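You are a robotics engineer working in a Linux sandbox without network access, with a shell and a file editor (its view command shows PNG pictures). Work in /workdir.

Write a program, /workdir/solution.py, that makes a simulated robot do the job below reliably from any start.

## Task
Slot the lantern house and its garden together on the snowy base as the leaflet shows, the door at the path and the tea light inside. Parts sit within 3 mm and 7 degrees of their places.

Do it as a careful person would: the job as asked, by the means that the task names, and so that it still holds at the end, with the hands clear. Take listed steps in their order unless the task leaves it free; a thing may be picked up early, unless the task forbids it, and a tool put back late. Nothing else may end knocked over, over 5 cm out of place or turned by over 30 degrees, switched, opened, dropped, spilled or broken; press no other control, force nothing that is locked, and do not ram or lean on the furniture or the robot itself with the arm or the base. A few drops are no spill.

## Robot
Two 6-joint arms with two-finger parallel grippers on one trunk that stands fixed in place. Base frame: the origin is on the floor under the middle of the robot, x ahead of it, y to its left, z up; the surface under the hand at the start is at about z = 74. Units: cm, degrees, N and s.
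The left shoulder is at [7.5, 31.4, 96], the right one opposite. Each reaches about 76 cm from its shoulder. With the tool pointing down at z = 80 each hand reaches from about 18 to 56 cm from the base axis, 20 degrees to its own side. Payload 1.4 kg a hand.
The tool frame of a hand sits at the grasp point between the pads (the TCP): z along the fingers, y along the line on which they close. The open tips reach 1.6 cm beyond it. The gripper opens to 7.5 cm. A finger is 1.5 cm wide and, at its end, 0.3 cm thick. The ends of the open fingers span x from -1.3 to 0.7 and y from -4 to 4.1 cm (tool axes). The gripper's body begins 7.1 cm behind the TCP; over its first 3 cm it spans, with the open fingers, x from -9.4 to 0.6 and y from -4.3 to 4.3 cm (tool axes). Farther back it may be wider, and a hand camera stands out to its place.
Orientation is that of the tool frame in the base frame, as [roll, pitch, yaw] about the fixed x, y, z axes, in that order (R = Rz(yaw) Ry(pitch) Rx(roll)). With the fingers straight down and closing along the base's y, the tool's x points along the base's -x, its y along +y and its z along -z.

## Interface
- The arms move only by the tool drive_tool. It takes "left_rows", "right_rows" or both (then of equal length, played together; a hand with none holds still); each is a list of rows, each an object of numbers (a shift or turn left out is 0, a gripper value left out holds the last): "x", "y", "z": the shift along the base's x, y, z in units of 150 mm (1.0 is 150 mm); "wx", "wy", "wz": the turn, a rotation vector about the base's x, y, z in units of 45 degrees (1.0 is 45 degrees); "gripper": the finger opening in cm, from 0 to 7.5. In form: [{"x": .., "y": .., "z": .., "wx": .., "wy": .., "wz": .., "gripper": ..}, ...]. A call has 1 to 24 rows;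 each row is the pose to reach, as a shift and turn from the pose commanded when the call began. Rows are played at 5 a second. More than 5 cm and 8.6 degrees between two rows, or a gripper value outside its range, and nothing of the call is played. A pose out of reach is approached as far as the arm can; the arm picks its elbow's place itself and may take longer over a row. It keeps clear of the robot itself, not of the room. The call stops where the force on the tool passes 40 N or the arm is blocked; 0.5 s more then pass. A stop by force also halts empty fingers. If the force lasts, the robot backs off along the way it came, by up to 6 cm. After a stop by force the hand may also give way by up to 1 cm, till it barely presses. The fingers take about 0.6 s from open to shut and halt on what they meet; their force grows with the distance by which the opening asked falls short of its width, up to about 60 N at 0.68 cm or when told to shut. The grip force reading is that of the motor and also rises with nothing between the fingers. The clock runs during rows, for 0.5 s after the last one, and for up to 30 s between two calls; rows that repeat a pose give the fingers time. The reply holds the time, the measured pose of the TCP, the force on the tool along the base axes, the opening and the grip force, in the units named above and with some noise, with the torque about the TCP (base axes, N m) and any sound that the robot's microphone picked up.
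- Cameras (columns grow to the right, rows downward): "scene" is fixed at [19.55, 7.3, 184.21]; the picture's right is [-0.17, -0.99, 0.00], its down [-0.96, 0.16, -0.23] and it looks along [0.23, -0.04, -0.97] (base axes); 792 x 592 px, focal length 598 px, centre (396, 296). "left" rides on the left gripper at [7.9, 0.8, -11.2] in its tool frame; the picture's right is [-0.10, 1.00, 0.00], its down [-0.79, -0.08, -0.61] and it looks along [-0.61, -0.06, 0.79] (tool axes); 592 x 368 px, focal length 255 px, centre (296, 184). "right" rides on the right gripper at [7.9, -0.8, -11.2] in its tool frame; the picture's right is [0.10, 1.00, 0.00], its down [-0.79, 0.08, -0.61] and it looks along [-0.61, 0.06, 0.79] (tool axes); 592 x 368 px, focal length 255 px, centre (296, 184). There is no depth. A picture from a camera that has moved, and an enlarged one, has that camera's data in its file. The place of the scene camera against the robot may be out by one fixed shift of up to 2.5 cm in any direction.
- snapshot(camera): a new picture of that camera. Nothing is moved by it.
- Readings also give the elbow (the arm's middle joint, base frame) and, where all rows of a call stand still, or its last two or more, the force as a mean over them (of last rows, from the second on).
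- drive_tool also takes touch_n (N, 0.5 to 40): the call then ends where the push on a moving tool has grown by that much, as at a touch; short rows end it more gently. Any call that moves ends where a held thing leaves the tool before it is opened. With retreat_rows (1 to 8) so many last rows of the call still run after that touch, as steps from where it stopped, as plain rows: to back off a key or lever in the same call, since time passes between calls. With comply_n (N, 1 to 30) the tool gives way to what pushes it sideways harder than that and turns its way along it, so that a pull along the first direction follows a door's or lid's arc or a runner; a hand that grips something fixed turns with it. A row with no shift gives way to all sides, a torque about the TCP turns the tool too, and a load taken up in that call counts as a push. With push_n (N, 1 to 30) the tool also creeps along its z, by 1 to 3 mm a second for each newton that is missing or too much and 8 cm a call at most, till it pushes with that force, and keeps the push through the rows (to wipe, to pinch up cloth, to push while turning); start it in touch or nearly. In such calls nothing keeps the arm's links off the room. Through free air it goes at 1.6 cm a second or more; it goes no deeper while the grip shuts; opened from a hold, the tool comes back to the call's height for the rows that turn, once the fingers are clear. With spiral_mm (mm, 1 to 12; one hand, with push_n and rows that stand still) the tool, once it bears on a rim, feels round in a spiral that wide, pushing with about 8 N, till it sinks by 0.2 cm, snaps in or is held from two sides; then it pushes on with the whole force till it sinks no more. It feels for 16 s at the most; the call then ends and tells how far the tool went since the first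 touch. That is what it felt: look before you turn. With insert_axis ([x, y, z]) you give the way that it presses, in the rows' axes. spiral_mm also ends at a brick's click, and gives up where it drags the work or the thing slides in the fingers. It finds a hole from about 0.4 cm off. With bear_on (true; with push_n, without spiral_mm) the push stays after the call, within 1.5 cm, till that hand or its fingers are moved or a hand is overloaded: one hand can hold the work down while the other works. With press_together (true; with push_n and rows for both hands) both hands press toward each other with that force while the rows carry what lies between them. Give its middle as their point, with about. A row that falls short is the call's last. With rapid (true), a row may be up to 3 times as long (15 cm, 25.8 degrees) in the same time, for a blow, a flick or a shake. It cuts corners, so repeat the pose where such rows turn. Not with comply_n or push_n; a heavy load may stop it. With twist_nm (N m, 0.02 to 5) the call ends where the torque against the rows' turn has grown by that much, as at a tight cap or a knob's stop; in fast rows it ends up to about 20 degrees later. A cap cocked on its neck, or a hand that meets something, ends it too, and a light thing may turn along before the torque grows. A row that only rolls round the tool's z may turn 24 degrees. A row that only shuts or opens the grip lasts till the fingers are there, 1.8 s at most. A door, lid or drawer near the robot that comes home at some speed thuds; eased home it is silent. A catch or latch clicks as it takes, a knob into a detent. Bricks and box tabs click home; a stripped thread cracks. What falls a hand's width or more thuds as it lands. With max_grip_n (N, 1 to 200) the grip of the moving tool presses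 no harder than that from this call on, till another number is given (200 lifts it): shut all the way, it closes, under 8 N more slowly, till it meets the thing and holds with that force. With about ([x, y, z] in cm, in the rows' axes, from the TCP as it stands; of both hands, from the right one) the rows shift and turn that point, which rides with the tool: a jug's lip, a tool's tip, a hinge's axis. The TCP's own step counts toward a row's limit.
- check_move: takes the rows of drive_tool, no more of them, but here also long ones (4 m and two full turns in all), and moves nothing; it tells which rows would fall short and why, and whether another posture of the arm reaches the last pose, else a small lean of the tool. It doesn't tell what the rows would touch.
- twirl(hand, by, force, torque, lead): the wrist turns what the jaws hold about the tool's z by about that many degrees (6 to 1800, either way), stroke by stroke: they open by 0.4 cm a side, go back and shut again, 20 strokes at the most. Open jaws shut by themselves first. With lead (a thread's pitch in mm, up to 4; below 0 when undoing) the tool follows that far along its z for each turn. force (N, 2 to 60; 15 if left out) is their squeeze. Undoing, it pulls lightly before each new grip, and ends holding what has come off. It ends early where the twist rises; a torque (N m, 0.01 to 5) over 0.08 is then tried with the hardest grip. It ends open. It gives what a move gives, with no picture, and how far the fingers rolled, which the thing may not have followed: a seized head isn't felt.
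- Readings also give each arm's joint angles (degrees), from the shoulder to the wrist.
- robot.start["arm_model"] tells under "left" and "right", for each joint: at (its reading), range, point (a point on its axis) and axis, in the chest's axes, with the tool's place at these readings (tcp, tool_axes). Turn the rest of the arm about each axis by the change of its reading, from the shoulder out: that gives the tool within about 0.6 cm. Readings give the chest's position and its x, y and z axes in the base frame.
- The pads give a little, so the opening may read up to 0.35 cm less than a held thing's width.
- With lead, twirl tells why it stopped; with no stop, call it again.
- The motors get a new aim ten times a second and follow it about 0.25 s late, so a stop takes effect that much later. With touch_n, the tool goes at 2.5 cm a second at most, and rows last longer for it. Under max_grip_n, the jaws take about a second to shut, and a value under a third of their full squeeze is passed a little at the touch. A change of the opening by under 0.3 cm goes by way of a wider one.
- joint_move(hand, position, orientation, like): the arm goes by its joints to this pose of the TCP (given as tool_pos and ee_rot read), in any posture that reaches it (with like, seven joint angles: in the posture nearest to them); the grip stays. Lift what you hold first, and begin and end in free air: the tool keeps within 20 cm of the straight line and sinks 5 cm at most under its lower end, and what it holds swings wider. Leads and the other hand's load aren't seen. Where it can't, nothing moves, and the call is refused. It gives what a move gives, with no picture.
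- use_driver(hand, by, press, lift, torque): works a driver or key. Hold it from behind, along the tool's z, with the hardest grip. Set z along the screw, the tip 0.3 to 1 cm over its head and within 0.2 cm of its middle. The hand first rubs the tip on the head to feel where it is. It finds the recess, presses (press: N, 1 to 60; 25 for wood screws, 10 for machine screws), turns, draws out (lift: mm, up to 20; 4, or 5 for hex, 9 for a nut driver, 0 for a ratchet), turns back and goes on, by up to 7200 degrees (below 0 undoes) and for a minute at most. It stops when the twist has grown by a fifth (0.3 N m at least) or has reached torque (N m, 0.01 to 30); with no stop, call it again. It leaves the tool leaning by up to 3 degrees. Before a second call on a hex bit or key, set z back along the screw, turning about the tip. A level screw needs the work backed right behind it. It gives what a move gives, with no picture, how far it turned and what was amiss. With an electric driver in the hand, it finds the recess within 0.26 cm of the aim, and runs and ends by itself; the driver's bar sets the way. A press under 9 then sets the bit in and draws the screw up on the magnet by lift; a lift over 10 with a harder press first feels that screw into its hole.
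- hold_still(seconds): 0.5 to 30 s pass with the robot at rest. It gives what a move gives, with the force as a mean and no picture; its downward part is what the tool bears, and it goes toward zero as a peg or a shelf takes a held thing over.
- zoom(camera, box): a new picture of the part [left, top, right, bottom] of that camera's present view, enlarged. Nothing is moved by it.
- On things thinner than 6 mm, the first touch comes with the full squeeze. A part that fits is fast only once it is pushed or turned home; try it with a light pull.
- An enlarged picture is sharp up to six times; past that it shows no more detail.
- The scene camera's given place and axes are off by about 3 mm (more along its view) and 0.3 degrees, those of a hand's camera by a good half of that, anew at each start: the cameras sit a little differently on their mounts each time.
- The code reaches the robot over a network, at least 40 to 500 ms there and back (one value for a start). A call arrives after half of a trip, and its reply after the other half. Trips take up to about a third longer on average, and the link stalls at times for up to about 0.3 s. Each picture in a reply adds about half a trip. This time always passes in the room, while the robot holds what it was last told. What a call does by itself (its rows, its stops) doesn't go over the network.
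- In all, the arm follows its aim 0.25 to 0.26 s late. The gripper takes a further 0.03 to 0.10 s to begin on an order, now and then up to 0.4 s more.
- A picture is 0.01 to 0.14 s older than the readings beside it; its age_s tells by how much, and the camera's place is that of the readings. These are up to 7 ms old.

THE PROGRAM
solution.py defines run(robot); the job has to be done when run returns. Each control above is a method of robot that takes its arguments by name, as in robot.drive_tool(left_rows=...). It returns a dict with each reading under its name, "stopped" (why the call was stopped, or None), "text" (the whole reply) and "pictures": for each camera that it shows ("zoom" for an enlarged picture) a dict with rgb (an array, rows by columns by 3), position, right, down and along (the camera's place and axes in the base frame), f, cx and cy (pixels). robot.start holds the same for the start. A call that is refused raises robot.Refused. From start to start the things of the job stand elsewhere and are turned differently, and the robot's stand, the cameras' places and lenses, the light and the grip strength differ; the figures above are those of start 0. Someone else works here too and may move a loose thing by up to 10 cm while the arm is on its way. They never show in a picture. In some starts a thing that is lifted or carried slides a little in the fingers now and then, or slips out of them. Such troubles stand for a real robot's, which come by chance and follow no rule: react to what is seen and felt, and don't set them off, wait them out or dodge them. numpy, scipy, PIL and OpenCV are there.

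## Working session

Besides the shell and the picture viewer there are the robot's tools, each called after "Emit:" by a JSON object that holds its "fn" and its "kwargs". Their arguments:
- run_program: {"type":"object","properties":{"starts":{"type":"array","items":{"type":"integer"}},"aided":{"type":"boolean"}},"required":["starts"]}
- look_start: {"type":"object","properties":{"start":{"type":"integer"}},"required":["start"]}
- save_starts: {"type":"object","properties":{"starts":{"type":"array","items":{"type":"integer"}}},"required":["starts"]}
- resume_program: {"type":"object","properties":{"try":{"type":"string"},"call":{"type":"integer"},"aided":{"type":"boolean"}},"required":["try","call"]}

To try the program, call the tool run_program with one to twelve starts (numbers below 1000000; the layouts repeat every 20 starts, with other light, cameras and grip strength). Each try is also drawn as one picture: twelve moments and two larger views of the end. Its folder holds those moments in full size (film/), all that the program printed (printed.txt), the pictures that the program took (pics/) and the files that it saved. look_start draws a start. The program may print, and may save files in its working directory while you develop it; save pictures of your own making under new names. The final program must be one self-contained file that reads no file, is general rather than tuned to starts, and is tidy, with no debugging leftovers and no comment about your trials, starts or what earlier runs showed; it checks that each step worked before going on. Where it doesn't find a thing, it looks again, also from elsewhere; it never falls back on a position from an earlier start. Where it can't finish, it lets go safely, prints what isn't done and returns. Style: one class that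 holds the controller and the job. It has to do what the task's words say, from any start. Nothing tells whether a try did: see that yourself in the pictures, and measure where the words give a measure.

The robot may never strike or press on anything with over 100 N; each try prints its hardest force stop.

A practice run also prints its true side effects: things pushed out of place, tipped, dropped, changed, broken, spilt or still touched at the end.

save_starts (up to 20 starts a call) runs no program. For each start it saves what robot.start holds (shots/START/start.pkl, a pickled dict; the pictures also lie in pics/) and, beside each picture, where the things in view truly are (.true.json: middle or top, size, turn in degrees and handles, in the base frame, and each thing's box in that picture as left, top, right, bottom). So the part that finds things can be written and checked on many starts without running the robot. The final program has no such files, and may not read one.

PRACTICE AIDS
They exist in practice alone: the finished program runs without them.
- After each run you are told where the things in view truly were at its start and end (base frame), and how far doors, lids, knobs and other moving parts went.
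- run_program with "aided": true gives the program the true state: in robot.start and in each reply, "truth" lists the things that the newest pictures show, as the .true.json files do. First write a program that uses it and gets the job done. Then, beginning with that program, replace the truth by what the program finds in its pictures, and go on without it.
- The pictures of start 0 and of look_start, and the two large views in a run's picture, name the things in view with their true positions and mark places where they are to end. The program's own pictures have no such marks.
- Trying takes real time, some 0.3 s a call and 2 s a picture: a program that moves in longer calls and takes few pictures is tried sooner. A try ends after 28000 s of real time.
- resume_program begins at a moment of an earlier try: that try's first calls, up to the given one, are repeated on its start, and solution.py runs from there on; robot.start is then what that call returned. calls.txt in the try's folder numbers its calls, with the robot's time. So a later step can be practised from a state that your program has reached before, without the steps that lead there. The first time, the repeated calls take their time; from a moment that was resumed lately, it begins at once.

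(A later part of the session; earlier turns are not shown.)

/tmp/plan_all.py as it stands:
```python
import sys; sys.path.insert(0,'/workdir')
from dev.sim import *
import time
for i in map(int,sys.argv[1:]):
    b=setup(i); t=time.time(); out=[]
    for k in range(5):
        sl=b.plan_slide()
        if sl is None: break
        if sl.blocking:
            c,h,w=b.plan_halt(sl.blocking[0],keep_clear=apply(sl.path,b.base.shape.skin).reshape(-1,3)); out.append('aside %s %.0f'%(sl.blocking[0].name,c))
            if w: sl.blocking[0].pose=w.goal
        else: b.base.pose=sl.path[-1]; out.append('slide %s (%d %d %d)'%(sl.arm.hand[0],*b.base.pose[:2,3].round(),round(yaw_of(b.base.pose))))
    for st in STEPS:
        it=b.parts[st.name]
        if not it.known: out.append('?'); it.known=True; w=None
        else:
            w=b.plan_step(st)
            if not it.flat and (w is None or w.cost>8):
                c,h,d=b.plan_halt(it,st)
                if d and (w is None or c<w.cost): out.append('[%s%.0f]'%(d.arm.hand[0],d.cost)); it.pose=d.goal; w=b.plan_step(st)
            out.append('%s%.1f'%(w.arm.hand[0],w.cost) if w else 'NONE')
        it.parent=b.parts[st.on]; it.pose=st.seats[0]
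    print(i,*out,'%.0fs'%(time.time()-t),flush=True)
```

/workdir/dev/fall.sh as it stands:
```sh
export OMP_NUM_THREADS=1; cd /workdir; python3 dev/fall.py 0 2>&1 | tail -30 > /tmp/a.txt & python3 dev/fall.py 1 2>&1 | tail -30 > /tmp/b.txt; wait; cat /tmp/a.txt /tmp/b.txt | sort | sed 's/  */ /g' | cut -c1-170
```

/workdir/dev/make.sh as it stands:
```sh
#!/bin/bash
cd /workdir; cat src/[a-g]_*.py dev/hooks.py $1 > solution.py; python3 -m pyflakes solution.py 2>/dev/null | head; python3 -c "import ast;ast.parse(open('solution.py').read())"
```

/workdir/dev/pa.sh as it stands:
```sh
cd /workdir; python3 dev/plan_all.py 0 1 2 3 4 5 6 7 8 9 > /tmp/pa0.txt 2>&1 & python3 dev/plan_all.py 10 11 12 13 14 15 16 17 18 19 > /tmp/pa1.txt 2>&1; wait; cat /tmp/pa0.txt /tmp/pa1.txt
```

```bash
cd /workdir; export OMP_NUM_THREADS=1; head -20 dev/fall.py; head -12 dev/plan_all.py; cat dev/hooks.py | sed -n 1,180p
```

```text
import sys,glob,time; sys.path.insert(0,'/workdir')
from dev.off import *
S.LOG=open('/dev/null','w')
for f in sorted(glob.glob('/workdir/dev/fallen/*.pk'))[int(sys.argv[1])::2]:
    st,reply,name,vs=pickle.load(open(f,'rb')); b=unpack(st,None,reply); it=b.parts[name]; t=time.time()
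    for a in b.arms: a.load=None
    h=b.holds_now(it,it.all_grasps); w=b.plan_route(STEP_OF[name])
    print(f[-15:-3],name,middle(it),'tilt %d'%tilt_of(it.pose),'holds',(h[1]<NO_WAY).sum(1),'%.1f'%w.cost,*(() if w.cost>=NO_WAY else (w.step.on if w.step else 'HANDOVER',w.arm.hand,gv(w.grasp),'w %.1f'%w.grasp.width)),'%.0fs'%(time.time()-t),flush=True)
import sys; sys.path.insert(0,'/workdir')
from dev.sim import *
import time
def dry(b,out):
    def deliver(item,w):
        if w.step is None:
            out.append('{H%s%.0f}'%(w.arm.hand[0],w.cost)); t=b.other(w.arm); w.arm.load=None; t.load=item; t.width=w.take.width; item.parent=t.tool; item.pose=inv(w.take.pose); return
        out.append(('[%s %s%.0f]'%(item.name[:5],w.arm.hand[0],w.cost)) if w.step.on=='board' else '%s%.1f'%(w.arm.hand[0],w.cost))
        w.arm.load=None; item.parent=None; item.pose=w.goal; item.share=1
    def carry(w): b.base.pose=w.path[-1]; out.append('base %s (%d %d %d)'%(w.arm.hand[0],*b.base.pose[:2,3].round(),round(yaw_of(b.base.pose))))
    b.deliver=deliver; b.carry_base=carry
if __name__=='__main__':


def wrap(degrees):
    return (degrees + 180) % 360 - 180

# ---- dev hooks
import time, pickle, json, os, traceback
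np.set_printoptions(precision=2,suppress=True,linewidth=220)
TRUTH={}
class Tap:
    def __init__(s,r): s.r=r; s.start=r.start; s.Refused=r.Refused; s.n=0; s.pics=0; s.note(r.start)
    def note(s,rep):
        if rep.get('truth'):
            seen={}
            for t in rep['truth']: seen.setdefault(t['name'],[]).append(t)
            TRUTH.update(seen)
        if 'clock' in rep: s.clock=rep['clock']
    def __getattr__(s,k):
        f=getattr(s.r,k)
        def g(**kw):
            rep=f(**kw); s.n+=1; s.pics+=k in('snapshot','zoom'); s.note(rep)
            if k=='drive_tool':
                extra=[l for l in rep['text'].split('\n') if l.strip() and not l.startswith(('left_','right_','chest','clock')) and 'joints allow' not in l]
                if extra: log('   !',' | '.join(extra).replace('; the commanded pose is now the measured one','')[:150])
            return rep
        return g
LOG=open('log.txt','w'); T0=time.time(); TAP=None
import builtins
def log(*a): builtins.print('%4.0f c%d'%(time.time()-T0,TAP.n if TAP else 0),*a,file=LOG,flush=True)
def overlay(view,things,wanted,k=1,spacing=5):
    s=edge_samples(view,things,wanted,spacing)
    im=cv2.resize(np.clip(view.rgb,0,255).astype(np.uint8),None,fx=k,fy=k,interpolation=cv2.INTER_CUBIC)
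    if len(s.owner):
        off,mer=edge_peaks(view,s,4); good=((mer>0.25)&(abs(off)<1+np.hypot(.7,.012*view.f/s.depth)[:,None])).any(1)
        for p,g in zip(s.pixels,good): cv2.circle(im,tuple(int(v) for v in np.round((p*k-0.5)*16)),14,(0,255,0) if g else (255,0,255),-1,cv2.LINE_AA,4)
    return im
def dump(b,views,tag,extra=()):
    th=b.things()+[e for e in extra if not e.known]; want=[t for t in th if t is not b.trunk and 'hand' not in t.name]
    im=np.hstack([overlay(v,th,want,1.5) for v in views])
    cv2.imwrite('o%03d_%s.jpg'%(TAP.n,tag.replace(' ','_')),im[...,::-1],[1,88])
def state(b,views,tag):
    d={k:v for k,v in vars(b).items() if k not in('robot','reply')}; d['reply']={k:v for k,v in b.reply.items() if k not in('pictures',)}
    vs=[Record(camera=v.camera,f=v.f,centre=v.centre,rgb=v.rgb.astype(np.uint8)) for v in views]
    import gzip; pickle.dump((d,vs,dict(TRUTH)),gzip.open('s%03d_%s.pk'%(TAP.n,tag.replace(' ','_')),'wb',1))
def pack(b):
    nm=lambda p:None if p is None else p.name
    return dict(placed=getattr(b,'base_placed',None),errors=b.errors.copy(),doubt=b.doubt.copy(),leaflet=(b.leaflet.pose,b.leaflet.share,b.leaflet.amount),
        arms=[dict(skew=a.skew,command=a.command,read=a.read,mount=a.mount,cam=a.camera.pose,load=nm(a.load),origin=getattr(a,'origin',None),width=a.width,parked=a.parked) for a in b.arms],
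        parts={n:dict(pose=i.pose,parent=nm(i.parent),known=i.known,seen=getattr(i,'seen',i.known or i.flat),lead=i.lead,share=i.share,amount=i.amount) for n,i in b.parts.items()})
def unpack(st,robot,reply):
    b=Builder.__new__(Builder)
    fake=Record(start=dict(reply,pictures={h:dict(position=[0,0,0],right=[1,0,0],down=[0,1,0],along=[0,0,1]) for h in SIDE}))
    Builder.__init__(b,fake); b.robot=robot; b.errors,b.doubt=st['errors'],st['doubt']; b.leaflet.pose,b.leaflet.share,b.leaflet.amount=st['leaflet']
    frames={**b.frames,**{a.tool.name:a.tool for a in b.arms},None:None}
    for a,d in zip(b.arms,st['arms']):
        a.command,a.read,a.mount,a.camera.pose,a.load,a.width,a.parked=d['command'],d['read'],d['mount'],d['cam'],frames[d['load']],d['width'],d['parked']
    for n,d in st['parts'].items():
        i=b.parts[n]; i.pose,i.parent,i.known,i.lead,i.share,i.amount=d['pose'],frames[d['parent']],d['known'],d['lead'],d['share'],d['amount']
        i.seen=d.get('seen',i.known or i.flat)
    b.base_placed=st['placed'] if st.get('placed') is not None else b.parts['tea light'].parent is not None
    for a,d in zip(b.arms,st['arms']): a.origin=d.get('origin'); a.skew=d.get('skew',np.eye(4))
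    b.update_arms(); return b
def read_look(f):
    import gzip
    pre,reply,read,vs,tr,board=pickle.load(gzip.open(f)); d,hand,loose,points=pickle.loads(pre)
    if 'trunk' in d: d=pack(Record(**d))
    return d,hand,loose,points,reply,read,vs,tr,board
def resume(robot,f):
    global TAP,B
    d,hand,loose,points,reply,read,vs,tr,board=read_look('/workdir/runs/'+f)
    TRUTH.update(tr); BOARD.update(board); TAP=Tap(robot); TAP.n=int(f[-6:-3])-len(vs); B=unpack(d,TAP,reply)
    arm=[a for a in B.arms if a.hand==hand][0]; B.look(arm,[B.parts[n] for n in loose],points); return B,arm
def shot(arm,tag,zoom=None):
    p=TAP.snapshot(camera=arm.hand)['pictures'][arm.hand]
    if zoom is not None: p=TAP.zoom(camera=arm.hand,box=zoom)['pictures']['zoom']
    cv2.imwrite('x%03d_%s.png'%(TAP.n,tag),np.asarray(p['rgb'])[...,::-1])
KEY={'base':'snowy base','tea light':'battery tea light','roof':'folded roof','fence':'picket fence','gable':'gable wall','tabbed half':'tabbed tree half','pointed half':'pointed tree half','leaflet':'lantern house leaflet'}
BOARD={}
def truth_frame(robot):
    tr=robot.start.get('truth')
    if not tr: return
    g=lambda n:[t for t in tr if n in t['name']]
    if g('door') and len(g('gable'))==2:
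        d=np.array(g('door')[0]['centre'][:2]); m=np.mean([t['centre'][:2] for t in g('gable')],0); v=d-m; yaw=np.degrees(np.arctan2(v[1],v[0])-np.arctan2(40.6,-3))
        BOARD['pose']=planar(*(d+m)/2,74.9,yaw)@shift(10.5,-1.2); return
    if not g('board'): return
    b=g('board')[0]; yaw=b['yaw']+90
    if g('door') and len(g('gable'))==2:
        v=np.array(g('door')[0]['centre'][:2])-np.mean([t['centre'][:2] for t in g('gable')],0); yaw=np.degrees(np.arctan2(v[1],v[0])-np.arctan2(40.6,-3))
    BOARD['pose']=planar(*b['centre'][:2],74.9,yaw)
def versus(item):
    if not BOARD: return ''
    n=item.name.replace('first ','').replace('second ',''); L=TRUTH.get(KEY.get(n,n),[])
    if not L: return 'no truth'
    c=middle(item); P=apply(inv(BOARD['pose']),[t['centre'] for t in L]); i=norm(P-c,axis=1).argmin(); t=L[i]
    return 'err %s yaw %.1f/%.1f tilt %.1f/%s'%(c-P[i],yaw_of(world(item)),wrap(t['yaw']-yaw_of(BOARD['pose'])),tilt_of(world(item)),t['tilt'])
def patch(name,after):
    f=getattr(Builder,name)
    def g(self,*a,**k):
        t=time.time(); r=f(self,*a,**k); after(self,r,time.time()-t,*a,**k); return r
    setattr(Builder,name,g)
_look=Builder.look; VIEWS=[]
patch('picture',lambda s,r,t,*a:VIEWS.__setitem__(slice(None),[r])); patch('close_up',lambda s,r,t,*a:VIEWS.append(r))
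def look(self,arm,loose,points=None):
    t=time.time(); p=arm.tool.pose.copy(); before=[world(i) for i in loose]
    if SAVE: pre=pickle.dumps((pack(self),arm.hand,[i.name for i in loose],points))
    r=_look(self,arm,loose,points)
    log('  look',arm.hand,r is not None,to_vector(inv(p)@arm.tool.pose),'board %.2f/%d'%(self.board.share,self.board.amount))
    for i,w in zip(loose,before):
        if i.amount>5: log('      ',i.name,'%.2f/%d'%(i.share,i.amount),to_vector(inv(w)@world(i)),versus(i))
    if SAVE:
        import gzip; pickle.dump((pre,{k:v for k,v in self.reply.items() if k!='pictures'},arm.read,[dict(f=v.f,cx=v.centre[0],cy=v.centre[1],rgb=cv2.imencode('.png',v.rgb.astype(np.uint8),[16,1])[1]) for v in VIEWS],dict(TRUTH),BOARD),gzip.open('l%03d.pk'%TAP.n,'wb',1))
    return r
Builder.look=look
_rec=recognise
def recognise(views,clues,things,item,poses,rise,rock):
    t=time.time()
    r=_rec(views,clues,things,item,poses,rise,rock); log('  recognise',item.name,len(views),middle(item),'%.2f/%d sure %.2f'%(item.share,item.amount,r),versus(item),'%.1fs'%(time.time()-t)); return r
_tw=compare_twin
def compare_twin(view,things,item):
    _tw(view,things,item); log('  twin',item.name,'lead %.0f %.2f/%d'%(item.lead,item.share,item.amount),versus(item))
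patch('fit_camera',lambda s,r,t,arm:log('camera',arm.hand,to_vector(arm.camera.pose@inv(arm.mount)),np.array([f.share for f in arm.fingers])))
SAVE=True
import builtins
def print(*a,**k):
    builtins.print(*a,**k)
    if LOG is not sys.stdout: log('NOTE',*a)
import sys
def before(name,first):
    f=getattr(Builder,name)
    def g(self,*a,**k): first(self,*a,**k); return f(self,*a,**k)
    setattr(Builder,name,g)
gv=lambda g:to_vector(g.pose@shift(z=FINGERTIP)@FINGERS_DOWN)
before('deliver',lambda s,item,w:log('STEP',item.name,w.step.on if w.step else 'HANDOVER',w.arm.hand,'%.1f'%w.cost,gv(w.grasp),'w %.1f'%w.grasp.width,*(() if w.step and w.step.on!='board' else (to_vector(w.goal),)),*(() if w.step else (gv(w.take),))))
before('carry_base',lambda s,w:log('STEP base',w.arm.hand,to_vector(w.path[0]),to_vector(w.path[-1])))
before('settle',lambda s,arm,goal:log('  hover',to_vector(inv(goal)@arm.tool.pose)))
before('survey',lambda s,*a:log('SURVEY',*a))
patch('feel_to',lambda s,r,t,arm,goal,*a:log('  feel left %.2f'%r,'F',s.reply[arm.hand+'_force']))
patch('set_fingers',lambda s,r,t,arm,o,*a:o==0 and log('  closed gap %.2f'%arm.gap))
patch('plan_route',lambda s,r,t,st:(t>5 or r.cost>=NO_WAY) and log('  route',st.name,'%.1f'%r.cost,'%.0fs'%t))
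before('review',lambda s,it,*a:setattr(it,'was',world(it)))
def _rv(s,r,t,it,tol=None):
    if r and tol is None: return
    st=STEP_OF[it.name]; d=to_vector(inv(world(s.frames[st.on])@st.seats)@it.was)
    log('  released',st.name,d[norm(d,axis=1).argmin()],'%.2f/%d'%(it.share,it.amount),'SITS' if it.parent else 'not seated')
patch('review',_rv)
patch('has_stayed',lambda s,r,t,arm,it:log('  NOTE stayed',r,'%.2f/%d'%(it.share,it.amount)))
def _init(s,r,t,robot):
    global B; B=s
patch('__init__',_init)
_run=run
def run(robot):
    global TAP
    truth_frame(robot); TAP=Tap(robot)
    try: _run(TAP)
    except Exception: log(traceback.format_exc()); print('EXC')
    final(B)
def go_on(b,outlooks=0):
    b.get_ready=lambda:None
    if not outlooks:
        sv=b.survey
        def once(*a): b.survey=sv
        b.survey=once
    try: b.build()
    except InterruptedError as e: print('Stopping',e)
    b.finish(); print('undone',[e.name for e in b.undone()]); final(b)
def final(b):
    B0=TRUTH.get('snowy base')
    if not B0: return
    P=planar(*B0[0]['centre'][:2],B0[0]['centre'][2]+0.9,B0[0]['yaw'])
    for st in STEPS:
        it=b.parts[st.name]; n=st.name.replace('first ','').replace('second ',''); L=TRUTH.get(KEY.get(n,n),[])
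        seat=(ROOF_SEAT if st.on=='roof' else np.eye(4))@st.seats[0]; c=apply(seat,[(it.shape.low+it.shape.high)/2])[0]
        if not L: continue
        Q=apply(inv(P),[t['centre'] for t in L])-c; i=norm(Q,axis=1).argmin()
        log('FINAL',st.name,Q[i],'yaw %.0f tilt %s'%(wrap(L[i]['yaw']-B0[0]['yaw']-yaw_of(seat)),L[i]['tilt']))
```

```bash
cd /workdir; export OMP_NUM_THREADS=1; head -8 dev/off.py; head -5 dev/sim.py; bash dev/make.sh; time bash dev/fall.sh; bash dev/pa.sh | md5sum;  cat /tmp/pa0.txt | head -7
```

```text
import sys,gzip,pickle,os; sys.path.insert(0,'/workdir'); os.chdir('/tmp')
import solution as S
from solution import *
class Fake: n=0
S.TAP=Fake(); S.SAVE=False; S.LOG=sys.stdout
def load(f):
    d,vs,tr=pickle.load(gzip.open('/workdir/'+f)); b=Builder.__new__(Builder); vars(b).update(d); S.B=b; S.TRUTH.clear(); S.TRUTH.update(tr)
    views=[make_view(dict(rgb=v.rgb,f=v.f,cx=v.centre[0],cy=v.centre[1]),v.camera) for v in vs]
from dev.off import *
import json,glob
def truths(i):
    out={}
    for f in glob.glob('/workdir/shots/%d/pics/*.true.json'%i):
_start72_004 fence [5.01 8.83 2.25] tilt 1 holds [48 12] 0.5 base left [ 0. 0. 2.2 0. -10. 0. ] w 0.3 0s
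_start72_279 second gable [ -9.1 -21.94 5.51] tilt 1 holds [16 24] 0.8 base right [ 0. 0. 7. 0. -10. 0.] w 0.3 0s
_start72_548 first tabbed half [4.84 4.21 1.75] tilt 63 holds [0 0] 1000.0 5s
_start72_672 second tabbed half [-5.09 26.04 0.53] tilt 96 holds [22 0] 7.5 HANDOVER left [ 0. 0.22 0.77 -54.34 54.34 77.6 ] w 4.8 0s
_start73_187 window wall [-3.78 21.41 2.47] tilt 58 holds [6 0] 11.5 HANDOVER left [ 0. 0.22 -0.16 -54.34 -54.34 -77.6 ] w 4.8 1s
_start73_499 snowman [ 3.33 16.67 1.51] tilt 122 holds [0 0] 1000.0 16s
_start75_083 tea light [ 2.21 -14.02 1.67] tilt 1 holds [0 2] 3.1 base right [-0. 0. 0.7 0. -0. 90. ] w 3.6 0s
_start75_328 second gable [ -8.97 -21.69 4.6 ] tilt 0 holds [16 20] 0.9 base right [ 0. 0. 7. 0. -10. 0.] w 0.3 0s
_start75_428 roof [ 3.04 -17.73 3.45] tilt 0 holds [40 88] 0.9 base right [ -0.3 0. 5.4 15.69 -0. 179.32] w 0.3 0s
_start75_642 second tabbed half [ 7.05 -2.61 0. ] tilt 90 holds [31 4] 7.8 HANDOVER right [ 0. 0.22 0.77 -54.34 54.34 77.6 ] w 4.8 0s
_start76_165 door wall [-8.89 10.32 1.25] tilt 104 holds [22 4] 10.1 HANDOVER left [ -4.3 0.01 3.8 0. 127.28 127.28] w 5.6 1s
_start76_397 second gable [ -6.93 -25.72 2.24] tilt 65 holds [ 1 16] 4.9 base right [ 0. 0. 7. 0. -30. 0.] w 0.3 0s
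_start76_637 second tabbed half [-13.34 -0.35 4.72] tilt 0 holds [2 2] 1.0 base left [ 0. 0. 5.7 0. -20. 0. ] w 0.3 0s
_start78_069 chimney [-10.58 -39.33 0.89] tilt 1 holds [ 0 77] 0.7 roof right [ 0. 0. 2.3 0. -10. 0. ] w 2.6 0s
_start79_238 first gable [ -8.85 -19.14 4.57] tilt 35 holds [0 2] 10.3 board right [ -3.59 0. 3.11 -46.59 -0. 173.87] w 0.3 0s
_start79_372 second gable [ 3. -21.24 0.12] tilt 89 holds [2 9] 8.0 HANDOVER right [ -0.85 0.22 1.12 -54.34 54.34 77.6 ] w 6.6 0s
_start79_557 second tabbed half [-5.02 26.06 0.62] tilt 98 holds [15 0] 8.9 HANDOVER left [ 0. 0.01 1.15 -69.28 69.28 69.28] w 4.8 0s
bc988bb6fa0ad85b4cd80d17eb8947fc  -
0 base l (-8 -2 135) [tea l l12] l2.8 l0.6 l0.6 r1.1 r1.1 l2.9 [chimn r10] r3.6 l0.9 l1.1 r3.3 r4.7 l0.9 l0.8 7s
1 base r (-8 0 135) l3.9 l0.7 l0.6 r0.8 r0.8 r1.1 l1.1 l0.9 l1.2 r2.1 r3.5 l0.8 l0.7 5s
2 base l (-4 0 135) l2.0 l0.9 l0.7 r0.8 r0.8 r1.1 r1.6 l0.8 l1.1 r2.1 r3.0 l0.9 l0.7 6s
3 base l (0 -6 -15) l2.3 l4.0 l0.9 l0.9 l1.2 r1.6 r1.2 l1.2 l0.8 r2.2 r4.0 l0.7 l0.5 5s
4 base l (-8 0 120) l2.5 l0.7 l0.6 r1.0 r1.1 r1.3 l1.1 l0.8 l1.0 r2.3 r4.9 l0.8 l0.8 5s
5 base l (-8 -2 -90) [tea l l7] r3.0 l0.7 l0.8 l1.2 r1.1 r1.6 r1.6 l1.2 l0.9 r5.8 r3.2 l0.9 l0.7 7s
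6 [roof r1] base l (-6 -4 -15) l2.1 l0.8 l0.6 l0.9 r1.2 r1.7 l4.0 l1.2 l0.8 r2.4 r3.6 l0.7 l0.6 8s
real	0m19.543s
user	0m28.223s
sys	0m0.514s
```

```bash
cd /workdir; rm -rf src_v11; cp -r src src_v11; cat src/[a-g]_*.py > solution.py; python3 -c "import solution"; wc solution.py; grep -n -i "truth\|pickle\|open(" solution.py; df -h /workdir | tail -1; du -sh runs; ls runs/039_start177 | grep -v "^l[0-9]"
```

```text
  2297  14394 121651 solution.py
/dev/vda        252G   19G   63G  23% /
17G	runs
calls.txt
film
film.png
log.txt
pics
printed.txt
solution.py
```

Emit:
{"fn": "run_program", "kwargs": {"starts": [200,201,202,203,204,205,206,207,208,209,210,211], "aided": false}}

```text
start 200: the program ran to its end; ended at 1315 s after 944 calls; force stops 0; side effects: none; picture: runs/040_start200/film.png
truly, at the start (base frame, cm): snowy base middle [55.8, 13.0, 76.2], turned -102.0 degrees; battery tea light middle [65.5, 37.3, 76.3], turned -38.0 degrees; door wall middle [37.5, 33.5, 78.2], turned -90.0 degrees; window wall middle [43.0, 33.5, 78.2], turned -90.0 degrees; gable wall middle [40.5, -4.5, 79.5], turned 0.0 degrees; gable wall middle [40.5, -9.7, 79.5], turned 0.0 degrees; folded roof middle [37.7, -22.7, 77.9], turned 98.0 degrees; chimney middle [67.6, -13.5, 75.3], turned -64.0 degrees; tabbed tree half middle [48.5, 38.0, 78.8], turned -90.0 degrees; pointed tree half middle [38.5, -15.2, 79.0], turned 0.0 degrees; tabbed tree half middle [48.5, 29.5, 78.8], turned -90.0 degrees; pointed tree half middle [47.0, -15.2, 79.0], turned 0.0 degrees; picket fence middle [54.5, 37.5, 76.8], turned -90.0 degrees; snowman middle [54.5, 29.0, 78.1], turned -90.0 degrees
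truly, at the end (base frame, cm): snowy base middle [41.5, 10.3, 76.2], turned 135.0 degrees; battery tea light middle [39.8, 8.5, 78.8], turned 68.0 degrees; door wall middle [41.7, 10.5, 79.4], turned 135.0 degrees; window wall middle [37.8, 6.6, 79.4], turned 135.0 degrees; gable wall middle [42.3, 6.0, 81.7], turned 45.0 degrees; gable wall middle [37.2, 11.1, 81.7], turned 45.0 degrees; folded roof middle [39.8, 8.6, 85.1], turned 135.0 degrees; chimney middle [38.4, 10.0, 87.7], turned -45.0 degrees; tabbed tree half middle [36.5, 17.0, 80.0], turned 135.0 degrees; pointed tree half middle [36.5, 17.0, 81.2], turned 45.0 degrees; tabbed tree half middle [44.9, 2.0, 80.0], turned -45.0 degrees; pointed tree half middle [44.9, 2.0, 81.2], turned 45.0 degrees; picket fence middle [49.3, 10.8, 78.1], turned 135.0 degrees; snowman middle [43.3, 16.4, 79.3], turned 135.0 degrees
no hand can bring the chimney to its place; looking round
The lantern house and its garden are built.

start 201: the program ran to its end; ended at 940 s after 829 calls; force stops 0; side effects: none; picture: runs/040_start201/film.png
truly, at the start (base frame, cm): snowy base middle [47.6, -0.2, 76.2], turned 177.0 degrees; battery tea light middle [61.5, 29.2, 76.3], turned 117.0 degrees; door wall middle [33.4, 24.3, 78.2], turned -91.0 degrees; window wall middle [38.9, 24.3, 78.2], turned -91.0 degrees; gable wall middle [35.9, -13.7, 79.5], turned -1.0 degrees; gable wall middle [35.8, -18.9, 79.5], turned -1.0 degrees; folded roof middle [52.0, -25.3, 78.3], turned 92.0 degrees; chimney middle [56.1, 11.8, 76.9], turned 30.0 degrees; tabbed tree half middle [44.4, 28.7, 78.8], turned -91.0 degrees; pointed tree half middle [33.8, -24.4, 79.0], turned -1.0 degrees; tabbed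 tree half middle [44.3, 20.2, 78.8], turned -91.0 degrees; pointed tree half middle [42.3, -24.5, 79.0], turned -1.0 degrees; picket fence middle [50.4, 28.1, 76.8], turned -91.0 degrees; snowman middle [50.3, 19.7, 78.1], turned -91.0 degrees; teal project board middle [45.1, 2.7, 74.9], turned -91.0 degrees
truly, at the end (base frame, cm): snowy base middle [36.8, 2.5, 76.2], turned 119.0 degrees; battery tea light middle [34.7, 1.2, 78.8], turned 61.0 degrees; door wall middle [37.1, 2.6, 79.4], turned -61.0 degrees; window wall middle [32.3, -0.1, 79.4], turned -61.0 degrees; gable wall middle [36.5, -1.9, 81.7], turned 29.0 degrees; gable wall middle [33.0, 4.4, 81.7], turned 29.0 degrees; folded roof middle [34.7, 1.2, 85.1], turned 119.0 degrees; chimney middle [33.7, 3.0, 87.7], turned -61.0 degrees; tabbed tree half middle [33.8, 10.4, 80.0], turned -61.0 degrees; pointed tree half middle [33.8, 10.4, 81.2], turned 29.0 degrees; tabbed tree half middle [37.9, -6.5, 80.0], turned -61.0 degrees; pointed tree half middle [37.9, -6.4, 81.2], turned 29.0 degrees; picket fence middle [44.4, 0.8, 78.1], turned -61.0 degrees; snowman middle [40.2, 7.8, 79.3], turned 119.0 degrees
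The lantern house and its garden are built.

start 202: the program ran to its end; ended at 990 s after 822 calls; force stops 0; side effects: none; picture: runs/040_start202/film.png
truly, at the start (base frame, cm): snowy base middle [42.2, 1.8, 76.2], turned 46.0 degrees; battery tea light middle [49.6, 23.9, 76.6], turned -143.0 degrees; door wall middle [27.9, 23.8, 78.2], turned -89.0 degrees; window wall middle [33.4, 23.9, 78.2], turned -89.0 degrees; gable wall middle [31.4, -14.1, 79.5], turned 1.0 degrees; gable wall middle [31.5, -19.3, 79.5], turned 1.0 degrees; folded roof middle [50.1, -28.6, 77.9], turned -140.0 degrees; chimney middle [21.2, -0.1, 76.0], turned -116.0 degrees; tabbed tree half middle [38.8, 28.5, 78.8], turned -89.0 degrees; pointed tree half middle [29.6, -24.9, 79.0], turned 1.0 degrees; tabbed tree half middle [38.9, 20.0, 78.8], turned -89.0 degrees; pointed tree half middle [38.1, -24.7, 79.0], turned 1.0 degrees; picket fence middle [44.8, 28.1, 76.8], turned -89.0 degrees; snowman middle [44.9, 19.6, 78.1], turned -89.0 degrees; teal project board middle [40.2, 2.5, 74.9], turned -89.0 degrees
truly, at the end (base frame, cm): snowy base middle [34.1, 2.5, 76.2], turned 136.0 degrees; door wall middle [34.3, 2.8, 79.4], turned -44.0 degrees; window wall middle [30.4, -1.2, 79.4], turned -44.0 degrees; gable wall middle [34.9, -1.8, 81.7], turned 46.0 degrees; gable wall middle [29.7, 3.3, 81.7], turned 46.0 degrees; folded roof middle [32.4, 0.7, 85.1], turned 136.0 degrees; chimney middle [31.0, 2.1, 87.7], turned 136.0 degrees; tabbed tree half middle [28.9, 9.2, 80.0], turned -44.0 degrees; pointed tree half middle [28.9, 9.2, 81.2], turned 46.0 degrees; tabbed tree half middle [37.5, -5.7, 80.0], turned -44.0 degrees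; pointed tree half middle [37.5, -5.7, 81.2], turned 46.0 degrees; picket fence middle [41.8, 3.1, 78.1], turned -44.0 degrees; snowman middle [35.8, 8.6, 79.3], turned 136.0 degrees
The lantern house and its garden are built.

start 203: the program ran to its end; ended at 1085 s after 807 calls; force stops 0; side effects: none; picture: runs/040_start203/film.png
truly, at the start (base frame, cm): snowy base middle [34.0, 11.0, 76.2], turned -3.0 degrees; battery tea light middle [50.1, 25.7, 76.2], turned 94.0 degrees; door wall middle [21.6, 29.0, 78.2], turned -88.0 degrees; window wall middle [27.1, 29.2, 78.2], turned -88.0 degrees; gable wall middle [25.9, -8.9, 79.5], turned 2.0 degrees; gable wall middle [26.0, -14.1, 79.5], turned 2.0 degrees; folded roof middle [33.2, -27.3, 77.9], turned 160.0 degrees; chimney middle [42.8, -14.1, 76.9], turned -20.0 degrees; tabbed tree half middle [32.5, 33.9, 78.8], turned -88.0 degrees; pointed tree half middle [24.2, -19.6, 79.0], turned 2.0 degrees; tabbed tree half middle [32.7, 25.4, 78.8], turned -88.0 degrees; pointed tree half middle [32.7, -19.4, 79.0], turned 2.0 degrees; picket fence middle [38.5, 33.6, 76.8], turned -88.0 degrees; snowman middle [38.7, 25.1, 78.1], turned -88.0 degrees; teal project board middle [34.3, 7.9, 74.9], turned -88.0 degrees; lantern house leaflet middle [65.6, 1.6, 87.3], turned -88.0 degrees
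truly, at the end (base frame, cm): snowy base middle [36.5, 2.0, 76.2], turned 150.0 degrees; battery tea light middle [35.3, -0.2, 78.8], turned 33.0 degrees; door wall middle [36.7, 2.3, 79.4], turned -30.0 degrees; window wall middle [34.0, -2.6, 79.4], turned -30.0 degrees; gable wall middle [38.5, -2.0, 81.7], turned 60.0 degrees; gable wall middle [32.2, 1.7, 81.7], turned 60.0 degrees; folded roof middle [35.3, -0.1, 85.2], turned 150.0 degrees; chimney middle [33.5, 0.9, 87.7], turned 150.0 degrees; tabbed tree half middle [30.0, 7.2, 80.0], turned 150.0 degrees; pointed tree half middle [30.0, 7.2, 81.2], turned 60.0 degrees; tabbed tree half middle [42.0, -5.1, 80.0], turned -30.0 degrees; pointed tree half middle [42.0, -5.1, 81.2], turned 60.0 degrees; picket fence middle [43.9, 4.5, 78.1], turned 150.0 degrees; snowman middle [36.7, 8.4, 79.3], turned 150.0 degrees
The lantern house and its garden are built.

start 204: the program ran to its end; ended at 990 s after 769 calls; force stops 0; side effects: none; picture: runs/040_start204/film.png
truly, at the start (base frame, cm): snowy base middle [43.5, 9.4, 76.2], turned 94.0 degrees; battery tea light middle [58.0, 12.1, 76.6], turned -76.0 degrees; door wall middle [36.2, 29.3, 78.2], turned -91.0 degrees; window wall middle [41.7, 29.2, 78.2], turned -91.0 degrees; gable wall middle [38.4, -8.8, 79.5], turned -1.0 degrees; gable wall middle [38.3, -14.0, 79.5], turned -1.0 degrees; folded roof middle [44.1, -28.6, 77.9], turned -127.0 degrees; chimney middle [58.6, 18.1, 76.9], turned -43.0 degrees; tabbed tree half middle [47.3, 33.6, 78.8], turned -91.0 degrees; pointed tree half middle [36.2, -19.4, 79.0], turned -1.0 degrees; tabbed tree half middle [47.1, 25.1, 78.8], turned -91.0 degrees; pointed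 tree half middle [44.7, -19.6, 79.0], turned -1.0 degrees; picket fence middle [53.3, 32.9, 76.8], turned -91.0 degrees; snowman middle [53.1, 24.5, 78.1], turned -91.0 degrees; teal project board middle [47.7, 7.5, 74.9], turned -91.0 degrees
truly, at the end (base frame, cm): snowy base middle [39.6, 7.8, 76.2], turned 119.0 degrees; battery tea light middle [37.4, 6.5, 78.8], turned -123.0 degrees; door wall middle [39.9, 7.9, 79.4], turned -62.0 degrees; window wall middle [34.9, 5.2, 79.4], turned 118.0 degrees; gable wall middle [39.1, 3.4, 81.7], turned 28.0 degrees; gable wall middle [35.7, 9.7, 81.7], turned 28.0 degrees; folded roof middle [37.4, 6.6, 85.1], turned 118.0 degrees; chimney middle [36.5, 8.3, 87.7], turned -62.0 degrees; tabbed tree half middle [36.7, 15.7, 80.0], turned 119.0 degrees; pointed tree half middle [36.7, 15.7, 81.2], turned 29.0 degrees; tabbed tree half middle [40.5, -1.2, 80.0], turned -61.0 degrees; pointed tree half middle [40.5, -1.2, 81.2], turned 29.0 degrees; picket fence middle [47.2, 6.0, 78.1], turned 119.0 degrees; snowman middle [43.1, 13.1, 79.3], turned 119.0 degrees
The lantern house and its garden are built.

start 205: the program ran to its end; ended at 1090 s after 928 calls; force stops 0; side effects: none; picture: runs/040_start205/film.png
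truly, at the start (base frame, cm): snowy base middle [50.6, 6.1, 76.2], turned -19.0 degrees; battery tea light middle [65.6, 23.8, 76.3], turned 98.0 degrees; door wall middle [37.5, 28.5, 78.2], turned -90.0 degrees; window wall middle [43.0, 28.5, 78.2], turned -90.0 degrees; gable wall middle [40.5, -9.5, 79.5], turned 0.0 degrees; gable wall middle [40.5, -14.7, 79.5], turned 0.0 degrees; folded roof middle [59.7, -18.1, 78.3], turned -132.0 degrees; chimney middle [58.5, -8.2, 76.9], turned 2.0 degrees; tabbed tree half middle [48.5, 33.0, 78.8], turned -90.0 degrees; pointed tree half middle [38.5, -20.2, 79.0], turned 0.0 degrees; tabbed tree half middle [48.5, 24.5, 78.8], turned -90.0 degrees; pointed tree half middle [47.0, -20.2, 79.0], turned 0.0 degrees; picket fence middle [54.5, 32.5, 76.8], turned -90.0 degrees; snowman middle [54.5, 24.0, 78.1], turned -90.0 degrees
truly, at the end (base frame, cm): snowy base middle [41.3, 7.2, 76.2], turned 120.0 degrees; door wall middle [41.6, 7.4, 79.4], turned -61.0 degrees; window wall middle [36.7, 4.6, 79.4], turned 119.0 degrees; gable wall middle [40.9, 2.8, 81.7], turned 30.0 degrees; gable wall middle [37.4, 9.1, 81.7], turned 30.0 degrees; folded roof middle [39.2, 5.9, 85.2], turned 119.0 degrees; chimney middle [38.3, 7.6, 87.7], turned 119.0 degrees; tabbed tree half middle [38.2, 15.0, 80.0], turned 120.0 degrees; pointed tree half middle [38.2, 15.0, 81.2], turned 30.0 degrees; tabbed tree half middle [42.4, -1.7, 80.0], turned -60.0 degrees; pointed tree half middle [42.4, -1.7, 81.2], turned 30.0 degrees; picket fence middle [48.9, 5.5, 78.1], turned 119.0 degrees; snowman middle [44.7, 12.6, 79.3], turned 120.0 degrees
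The lantern house and its garden are built.

start 206: the program ran to its end; ended at 930 s after 804 calls; force stops 0; side effects: none; picture: runs/040_start206/film.png
truly, at the start (base frame, cm): snowy base middle [40.1, 10.8, 76.2], turned 5.0 degrees; battery tea light middle [55.4, 37.9, 76.6], turned 137.0 degrees; door wall middle [29.7, 29.7, 78.2], turned -89.0 degrees; window wall middle [35.2, 29.8, 78.2], turned -89.0 degrees; gable wall middle [33.3, -8.2, 79.5], turned 1.0 degrees; gable wall middle [33.4, -13.4, 79.5], turned 1.0 degrees; folded roof middle [46.8, -4.1, 78.3], turned -179.0 degrees; chimney middle [60.4, 13.0, 76.0], turned -113.0 degrees; tabbed tree half middle [40.7, 34.4, 78.8], turned -89.0 degrees; pointed tree half middle [31.5, -19.0, 79.0], turned 1.0 degrees; tabbed tree half middle [40.8, 25.9, 78.8], turned -89.0 degrees; pointed tree half middle [40.0, -18.8, 79.0], turned 1.0 degrees; picket fence middle [46.7, 34.0, 76.8], turned -89.0 degrees; snowman middle [46.8, 25.5, 78.1], turned -89.0 degrees; teal project board middle [42.1, 8.4, 74.9], turned -89.0 degrees
truly, at the end (base frame, cm): snowy base middle [36.1, 4.7, 76.2], turned -14.0 degrees; battery tea light middle [36.7, 7.1, 78.8], turned 71.0 degrees; door wall middle [36.1, 4.4, 79.4], turned 166.0 degrees; window wall middle [37.5, 9.8, 79.4], turned -14.0 degrees; gable wall middle [33.3, 8.0, 81.7], turned 76.0 degrees; gable wall middle [40.3, 6.2, 81.7], turned 76.0 degrees; folded roof middle [36.9, 7.1, 85.1], turned -14.0 degrees; chimney middle [38.8, 6.6, 87.7], turned 166.0 degrees; tabbed tree half middle [43.9, 1.4, 80.0], turned 166.0 degrees; pointed tree half middle [43.9, 1.5, 81.2], turned 76.0 degrees; tabbed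 tree half middle [29.0, 10.2, 80.0], turned -14.0 degrees; pointed tree half middle [29.0, 10.2, 81.2], turned 76.0 degrees; picket fence middle [29.7, 0.3, 78.1], turned 166.0 degrees; snowman middle [37.6, -1.5, 79.3], turned -15.0 degrees
the roof is not where it was; looking round
The lantern house and its garden are built.

start 207: the program ran to its end; ended at 1987 s after 2077 calls; force stops 0; side effects: none; picture: runs/040_start207/film.png
truly, at the start (base frame, cm): snowy base middle [45.7, 12.8, 76.2], turned 96.0 degrees; battery tea light middle [51.3, 34.7, 76.6], turned 57.0 degrees; door wall middle [27.5, 33.5, 78.2], turned -90.0 degrees; window wall middle [33.0, 33.5, 78.2], turned -90.0 degrees; gable wall middle [30.5, -4.5, 79.5], turned 0.0 degrees; gable wall middle [30.5, -9.7, 79.5], turned 0.0 degrees; folded roof middle [31.5, -23.9, 77.9], turned -164.0 degrees; chimney middle [43.8, -26.7, 76.0], turned -129.0 degrees; tabbed tree half middle [38.5, 38.0, 78.8], turned -90.0 degrees; pointed tree half middle [28.5, -15.2, 79.0], turned 0.0 degrees; tabbed tree half middle [38.5, 29.5, 78.8], turned -90.0 degrees; pointed tree half middle [37.0, -15.2, 79.0], turned 0.0 degrees; picket fence middle [44.5, 37.5, 76.8], turned -90.0 degrees; snowman middle [44.5, 29.0, 78.1], turned -90.0 degrees; teal project board middle [39.5, 12.0, 74.9], turned -90.0 degrees
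truly, at the end (base frame, cm): snowy base middle [35.4, 12.0, 76.2], turned 75.0 degrees; door wall middle [35.7, 12.0, 79.4], turned 75.0 degrees; window wall middle [30.3, 13.4, 79.4], turned 75.0 degrees; gable wall middle [32.0, 9.2, 81.7], turned -15.0 degrees; gable wall middle [33.9, 16.2, 81.7], turned -15.0 degrees; folded roof middle [33.0, 12.7, 85.1], turned 75.0 degrees; chimney middle [33.5, 14.7, 87.7], turned -105.0 degrees; tabbed tree half middle [38.8, 19.7, 80.0], turned -105.0 degrees; pointed tree half middle [38.8, 19.7, 81.2], turned 165.0 degrees; tabbed tree half middle [29.8, 4.9, 80.0], turned -105.0 degrees; pointed tree half middle [29.8, 4.9, 81.2], turned 165.0 degrees; picket fence middle [39.6, 5.4, 78.1], turned 75.0 degrees; snowman middle [41.6, 13.4, 79.3], turned 75.0 degrees
the base is not where it was; looking round
the fence did not go in; looking round
the fence did not go in; looking round
the fence did not go in; looking round
the fence did not go in; looking round
the fence did not go in; looking round
the fence did not go in; looking round
the fence did not go in; looking round
the fence did not go in; looking round
The lantern house and its garden are built.

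start 208: the program ran to its end; ended at 1268 s after 849 calls; force stops 0; side effects: none; picture: runs/040_start208/film.png
truly, at the start (base frame, cm): snowy base middle [43.5, 17.0, 76.2], turned -90.0 degrees; battery tea light middle [61.0, 43.8, 76.2], turned -84.0 degrees; door wall middle [32.5, 38.5, 78.2], turned -90.0 degrees; window wall middle [38.0, 38.5, 78.2], turned -90.0 degrees; gable wall middle [35.5, 0.5, 79.5], turned 0.0 degrees; gable wall middle [35.5, -4.7, 79.5], turned 0.0 degrees; folded roof middle [38.8, -18.7, 77.9], turned -175.0 degrees; chimney middle [56.6, 27.7, 76.9], turned 110.0 degrees; tabbed tree half middle [43.5, 43.0, 78.8], turned -90.0 degrees; pointed tree half middle [33.5, -10.2, 79.0], turned 0.0 degrees; tabbed tree half middle [43.5, 34.5, 78.8], turned -90.0 degrees; pointed tree half middle [42.0, -10.2, 79.0], turned 0.0 degrees; picket fence middle [49.5, 42.5, 76.8], turned -90.0 degrees; snowman middle [49.5, 34.0, 78.1], turned -90.0 degrees; teal project board middle [44.5, 17.0, 74.9], turned -90.0 degrees
truly, at the end (base frame, cm): snowy base middle [40.6, 17.0, 76.2], turned -106.0 degrees; battery tea light middle [43.1, 16.3, 78.8], turned -62.0 degrees; door wall middle [40.3, 17.1, 79.4], turned 75.0 degrees; window wall middle [45.7, 15.6, 79.4], turned 75.0 degrees; gable wall middle [43.9, 19.8, 81.7], turned -16.0 degrees; gable wall middle [42.0, 12.9, 81.7], turned -15.0 degrees; folded roof middle [43.0, 16.4, 85.1], turned -105.0 degrees; chimney middle [42.5, 14.5, 87.7], turned 75.0 degrees; tabbed tree half middle [37.1, 9.4, 80.0], turned 74.0 degrees; pointed tree half middle [37.1, 9.4, 81.2], turned -16.0 degrees; tabbed tree half middle [46.2, 24.0, 80.0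], turned -106.0 degrees; pointed tree half middle [46.2, 24.0, 81.2], turned -16.0 degrees; picket fence middle [36.4, 23.6, 78.1], turned -105.0 degrees; snowman middle [34.3, 15.6, 79.3], turned -106.0 degrees; teal project board middle [44.5, 17.0, 74.9], turned -90.0 degrees
the chimney is not where it was; looking round
The lantern house and its garden are built.

start 209: the program ran to its end; ended at 1497 s after 927 calls; force stops 0; side effects: none; picture: runs/040_start209/film.png
truly, at the start (base frame, cm): snowy base middle [62.0, 10.7, 76.2], turned 91.0 degrees; battery tea light middle [64.4, 37.6, 76.6], turned 113.0 degrees; door wall middle [40.1, 29.4, 78.2], turned -86.0 degrees; window wall middle [45.6, 29.7, 78.2], turned -86.0 degrees; gable wall middle [45.4, -8.4, 79.5], turned 4.0 degrees; gable wall middle [45.8, -13.6, 79.5], turned 4.0 degrees; folded roof middle [63.8, -10.9, 78.3], turned 104.0 degrees; chimney middle [44.8, 20.5, 76.9], turned -23.0 degrees; tabbed tree half middle [50.8, 34.6, 78.8], turned -86.0 degrees; pointed tree half middle [44.1, -19.2, 79.0], turned 4.0 degrees; tabbed tree half middle [51.3, 26.1, 78.8], turned -86.0 degrees; pointed tree half middle [52.6, -18.6, 79.0], turned 4.0 degrees; picket fence middle [56.8, 34.4, 76.8], turned -86.0 degrees; snowman middle [57.3, 26.0, 78.1], turned -86.0 degrees
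truly, at the end (base frame, cm): snowy base middle [45.5, 8.0, 76.2], turned 139.0 degrees; battery tea light middle [43.9, 6.1, 78.8], turned 126.0 degrees; door wall middle [45.6, 8.2, 79.4], turned -41.0 degrees; window wall middle [42.0, 4.0, 79.4], turned -41.0 degrees; gable wall middle [46.5, 3.7, 81.7], turned 49.0 degrees; gable wall middle [41.1, 8.5, 81.7], turned 50.0 degrees; folded roof middle [43.7, 6.2, 85.2], turned 139.0 degrees; chimney middle [42.3, 7.4, 87.7], turned -41.0 degrees; tabbed tree half middle [40.0, 14.5, 80.0], turned 139.0 degrees; pointed tree half middle [40.0, 14.5, 81.2], turned 49.0 degrees; tabbed tree half middle [49.5, -0.1, 80.0], turned -41.0 degrees; pointed tree half middle [49.5, -0.1, 81.2], turned 49.0 degrees; picket fence middle [53.2, 9.0, 78.1], turned -41.0 degrees; snowman middle [46.9, 14.2, 79.3], turned 139.0 degrees
the chimney is not where it was; looking round
The lantern house and its garden are built.

start 210: the program ran to its end; ended at 945 s after 763 calls; force stops 0; side effects: none; picture: runs/040_start210/film.png
truly, at the start (base frame, cm): snowy base middle [34.5, 12.1, 76.2], turned 19.0 degrees; battery tea light middle [52.4, 15.7, 76.6], turned 118.0 degrees; door wall middle [26.5, 33.5, 78.2], turned -89.0 degrees; window wall middle [32.0, 33.6, 78.2], turned -89.0 degrees; gable wall middle [30.1, -4.5, 79.5], turned 1.0 degrees; gable wall middle [30.2, -9.7, 79.5], turned 1.0 degrees; folded roof middle [41.8, -23.5, 77.9], turned -58.0 degrees; chimney middle [59.3, -12.8, 76.0], turned 92.0 degrees; tabbed tree half middle [37.5, 38.1, 78.8], turned -89.0 degrees; pointed tree half middle [28.2, -15.2, 79.0], turned 1.0 degrees; tabbed tree half middle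 [37.6, 29.6, 78.8], turned -89.0 degrees; pointed tree half middle [36.7, -15.1, 79.0], turned 1.0 degrees; picket fence middle [43.5, 37.7, 76.8], turned -89.0 degrees; snowman middle [43.6, 29.2, 78.1], turned -89.0 degrees; teal project board middle [38.8, 12.2, 74.9], turned -89.0 degrees; lantern house leaflet middle [69.2, 14.9, 87.3], turned -96.0 degrees
truly, at the end (base frame, cm): snowy base middle [34.5, 12.1, 76.2], turned 19.0 degrees; battery tea light middle [33.8, 14.5, 78.8], turned -31.0 degrees; door wall middle [34.6, 11.8, 79.4], turned -162.0 degrees; window wall middle [32.8, 17.1, 79.4], turned -162.0 degrees; gable wall middle [30.3, 13.3, 81.7], turned -71.0 degrees; gable wall middle [37.1, 15.6, 81.7], turned -71.0 degrees; folded roof middle [33.7, 14.5, 85.1], turned 19.0 degrees; chimney middle [35.6, 15.1, 87.7], turned -161.0 degrees; tabbed tree half middle [42.8, 13.6, 80.0], turned -161.0 degrees; pointed tree half middle [42.7, 13.6, 81.2], turned 109.0 degrees; tabbed tree half middle [25.5, 12.8, 80.0], turned -161.0 degrees; pointed tree half middle [25.5, 12.8, 81.2], turned 108.0 degrees; picket fence middle [31.5, 4.9, 78.1], turned -161.0 degrees; snowman middle [39.2, 7.8, 79.3], turned 18.0 degrees
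the snowman slipped out of the fingers; looking round
The lantern house and its garden are built.

start 211: the program ran to its end; ended at 1098 s after 943 calls; force stops 0; side effects: none; picture: runs/040_start211/film.png
truly, at the start (base frame, cm): snowy base middle [33.5, 9.4, 76.1], turned -170.0 degrees; battery tea light middle [53.9, 33.6, 76.6], turned -7.0 degrees; door wall middle [28.3, 34.0, 78.2], turned -88.0 degrees; window wall middle [33.8, 34.2, 78.2], turned -88.0 degrees; gable wall middle [32.6, -3.8, 79.5], turned 2.0 degrees; gable wall middle [32.8, -9.0, 79.5], turned 2.0 degrees; folded roof middle [44.5, -22.1, 77.9], turned 117.0 degrees; chimney middle [54.2, -13.6, 76.9], turned 156.0 degrees; tabbed tree half middle [39.1, 38.9, 78.8], turned -88.0 degrees; pointed tree half middle [31.0, -14.6, 79.0], turned 2.0 degrees; tabbed tree half middle [39.4, 30.4, 78.8], turned -88.0 degrees; pointed tree half middle [39.5, -14.3, 79.0], turned 2.0 degrees; picket fence middle [45.1, 38.6, 76.8], turned -88.0 degrees; snowman middle [45.4, 30.2, 78.1], turned -88.0 degrees; teal project board middle [41.0, 13.0, 74.9], turned -88.0 degrees; lantern house leaflet middle [72.4, 14.9, 87.3], turned -93.0 degrees
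truly, at the end (base frame, cm): snowy base middle [33.5, 9.4, 76.1], turned -170.0 degrees; battery tea light middle [33.8, 7.0, 78.7], turned -74.0 degrees; door wall middle [33.4, 9.7, 79.3], turned -170.0 degrees; window wall middle [34.3, 4.2, 79.3], turned -170.0 degrees; gable wall middle [37.4, 7.6, 81.6], turned -81.0 degrees; gable wall middle [30.3, 6.4, 81.6], turned -80.0 degrees; folded roof middle [33.8, 7.0, 85.0], turned -170.0 degrees; chimney middle [31.9, 6.7, 87.6], turned -170.0 degrees; tabbed tree half middle [25.1, 9.2, 79.8], turned -170.0 degrees; pointed tree half middle [25.0, 9.2, 81.0], turned 100.0 degrees; tabbed tree half middle [42.2, 7.4, 80.0], turned -170.0 degrees; pointed tree half middle [42.1, 7.4, 81.2], turned 100.0 degrees; picket fence middle [37.6, 16.0, 78.0], turned -170.0 degrees; snowman middle [29.5, 14.4, 79.1], turned -170.0 degrees
the door wall slipped out of the fingers; looking round
the door wall did not come free; looking round
The lantern house and its garden are built.
```

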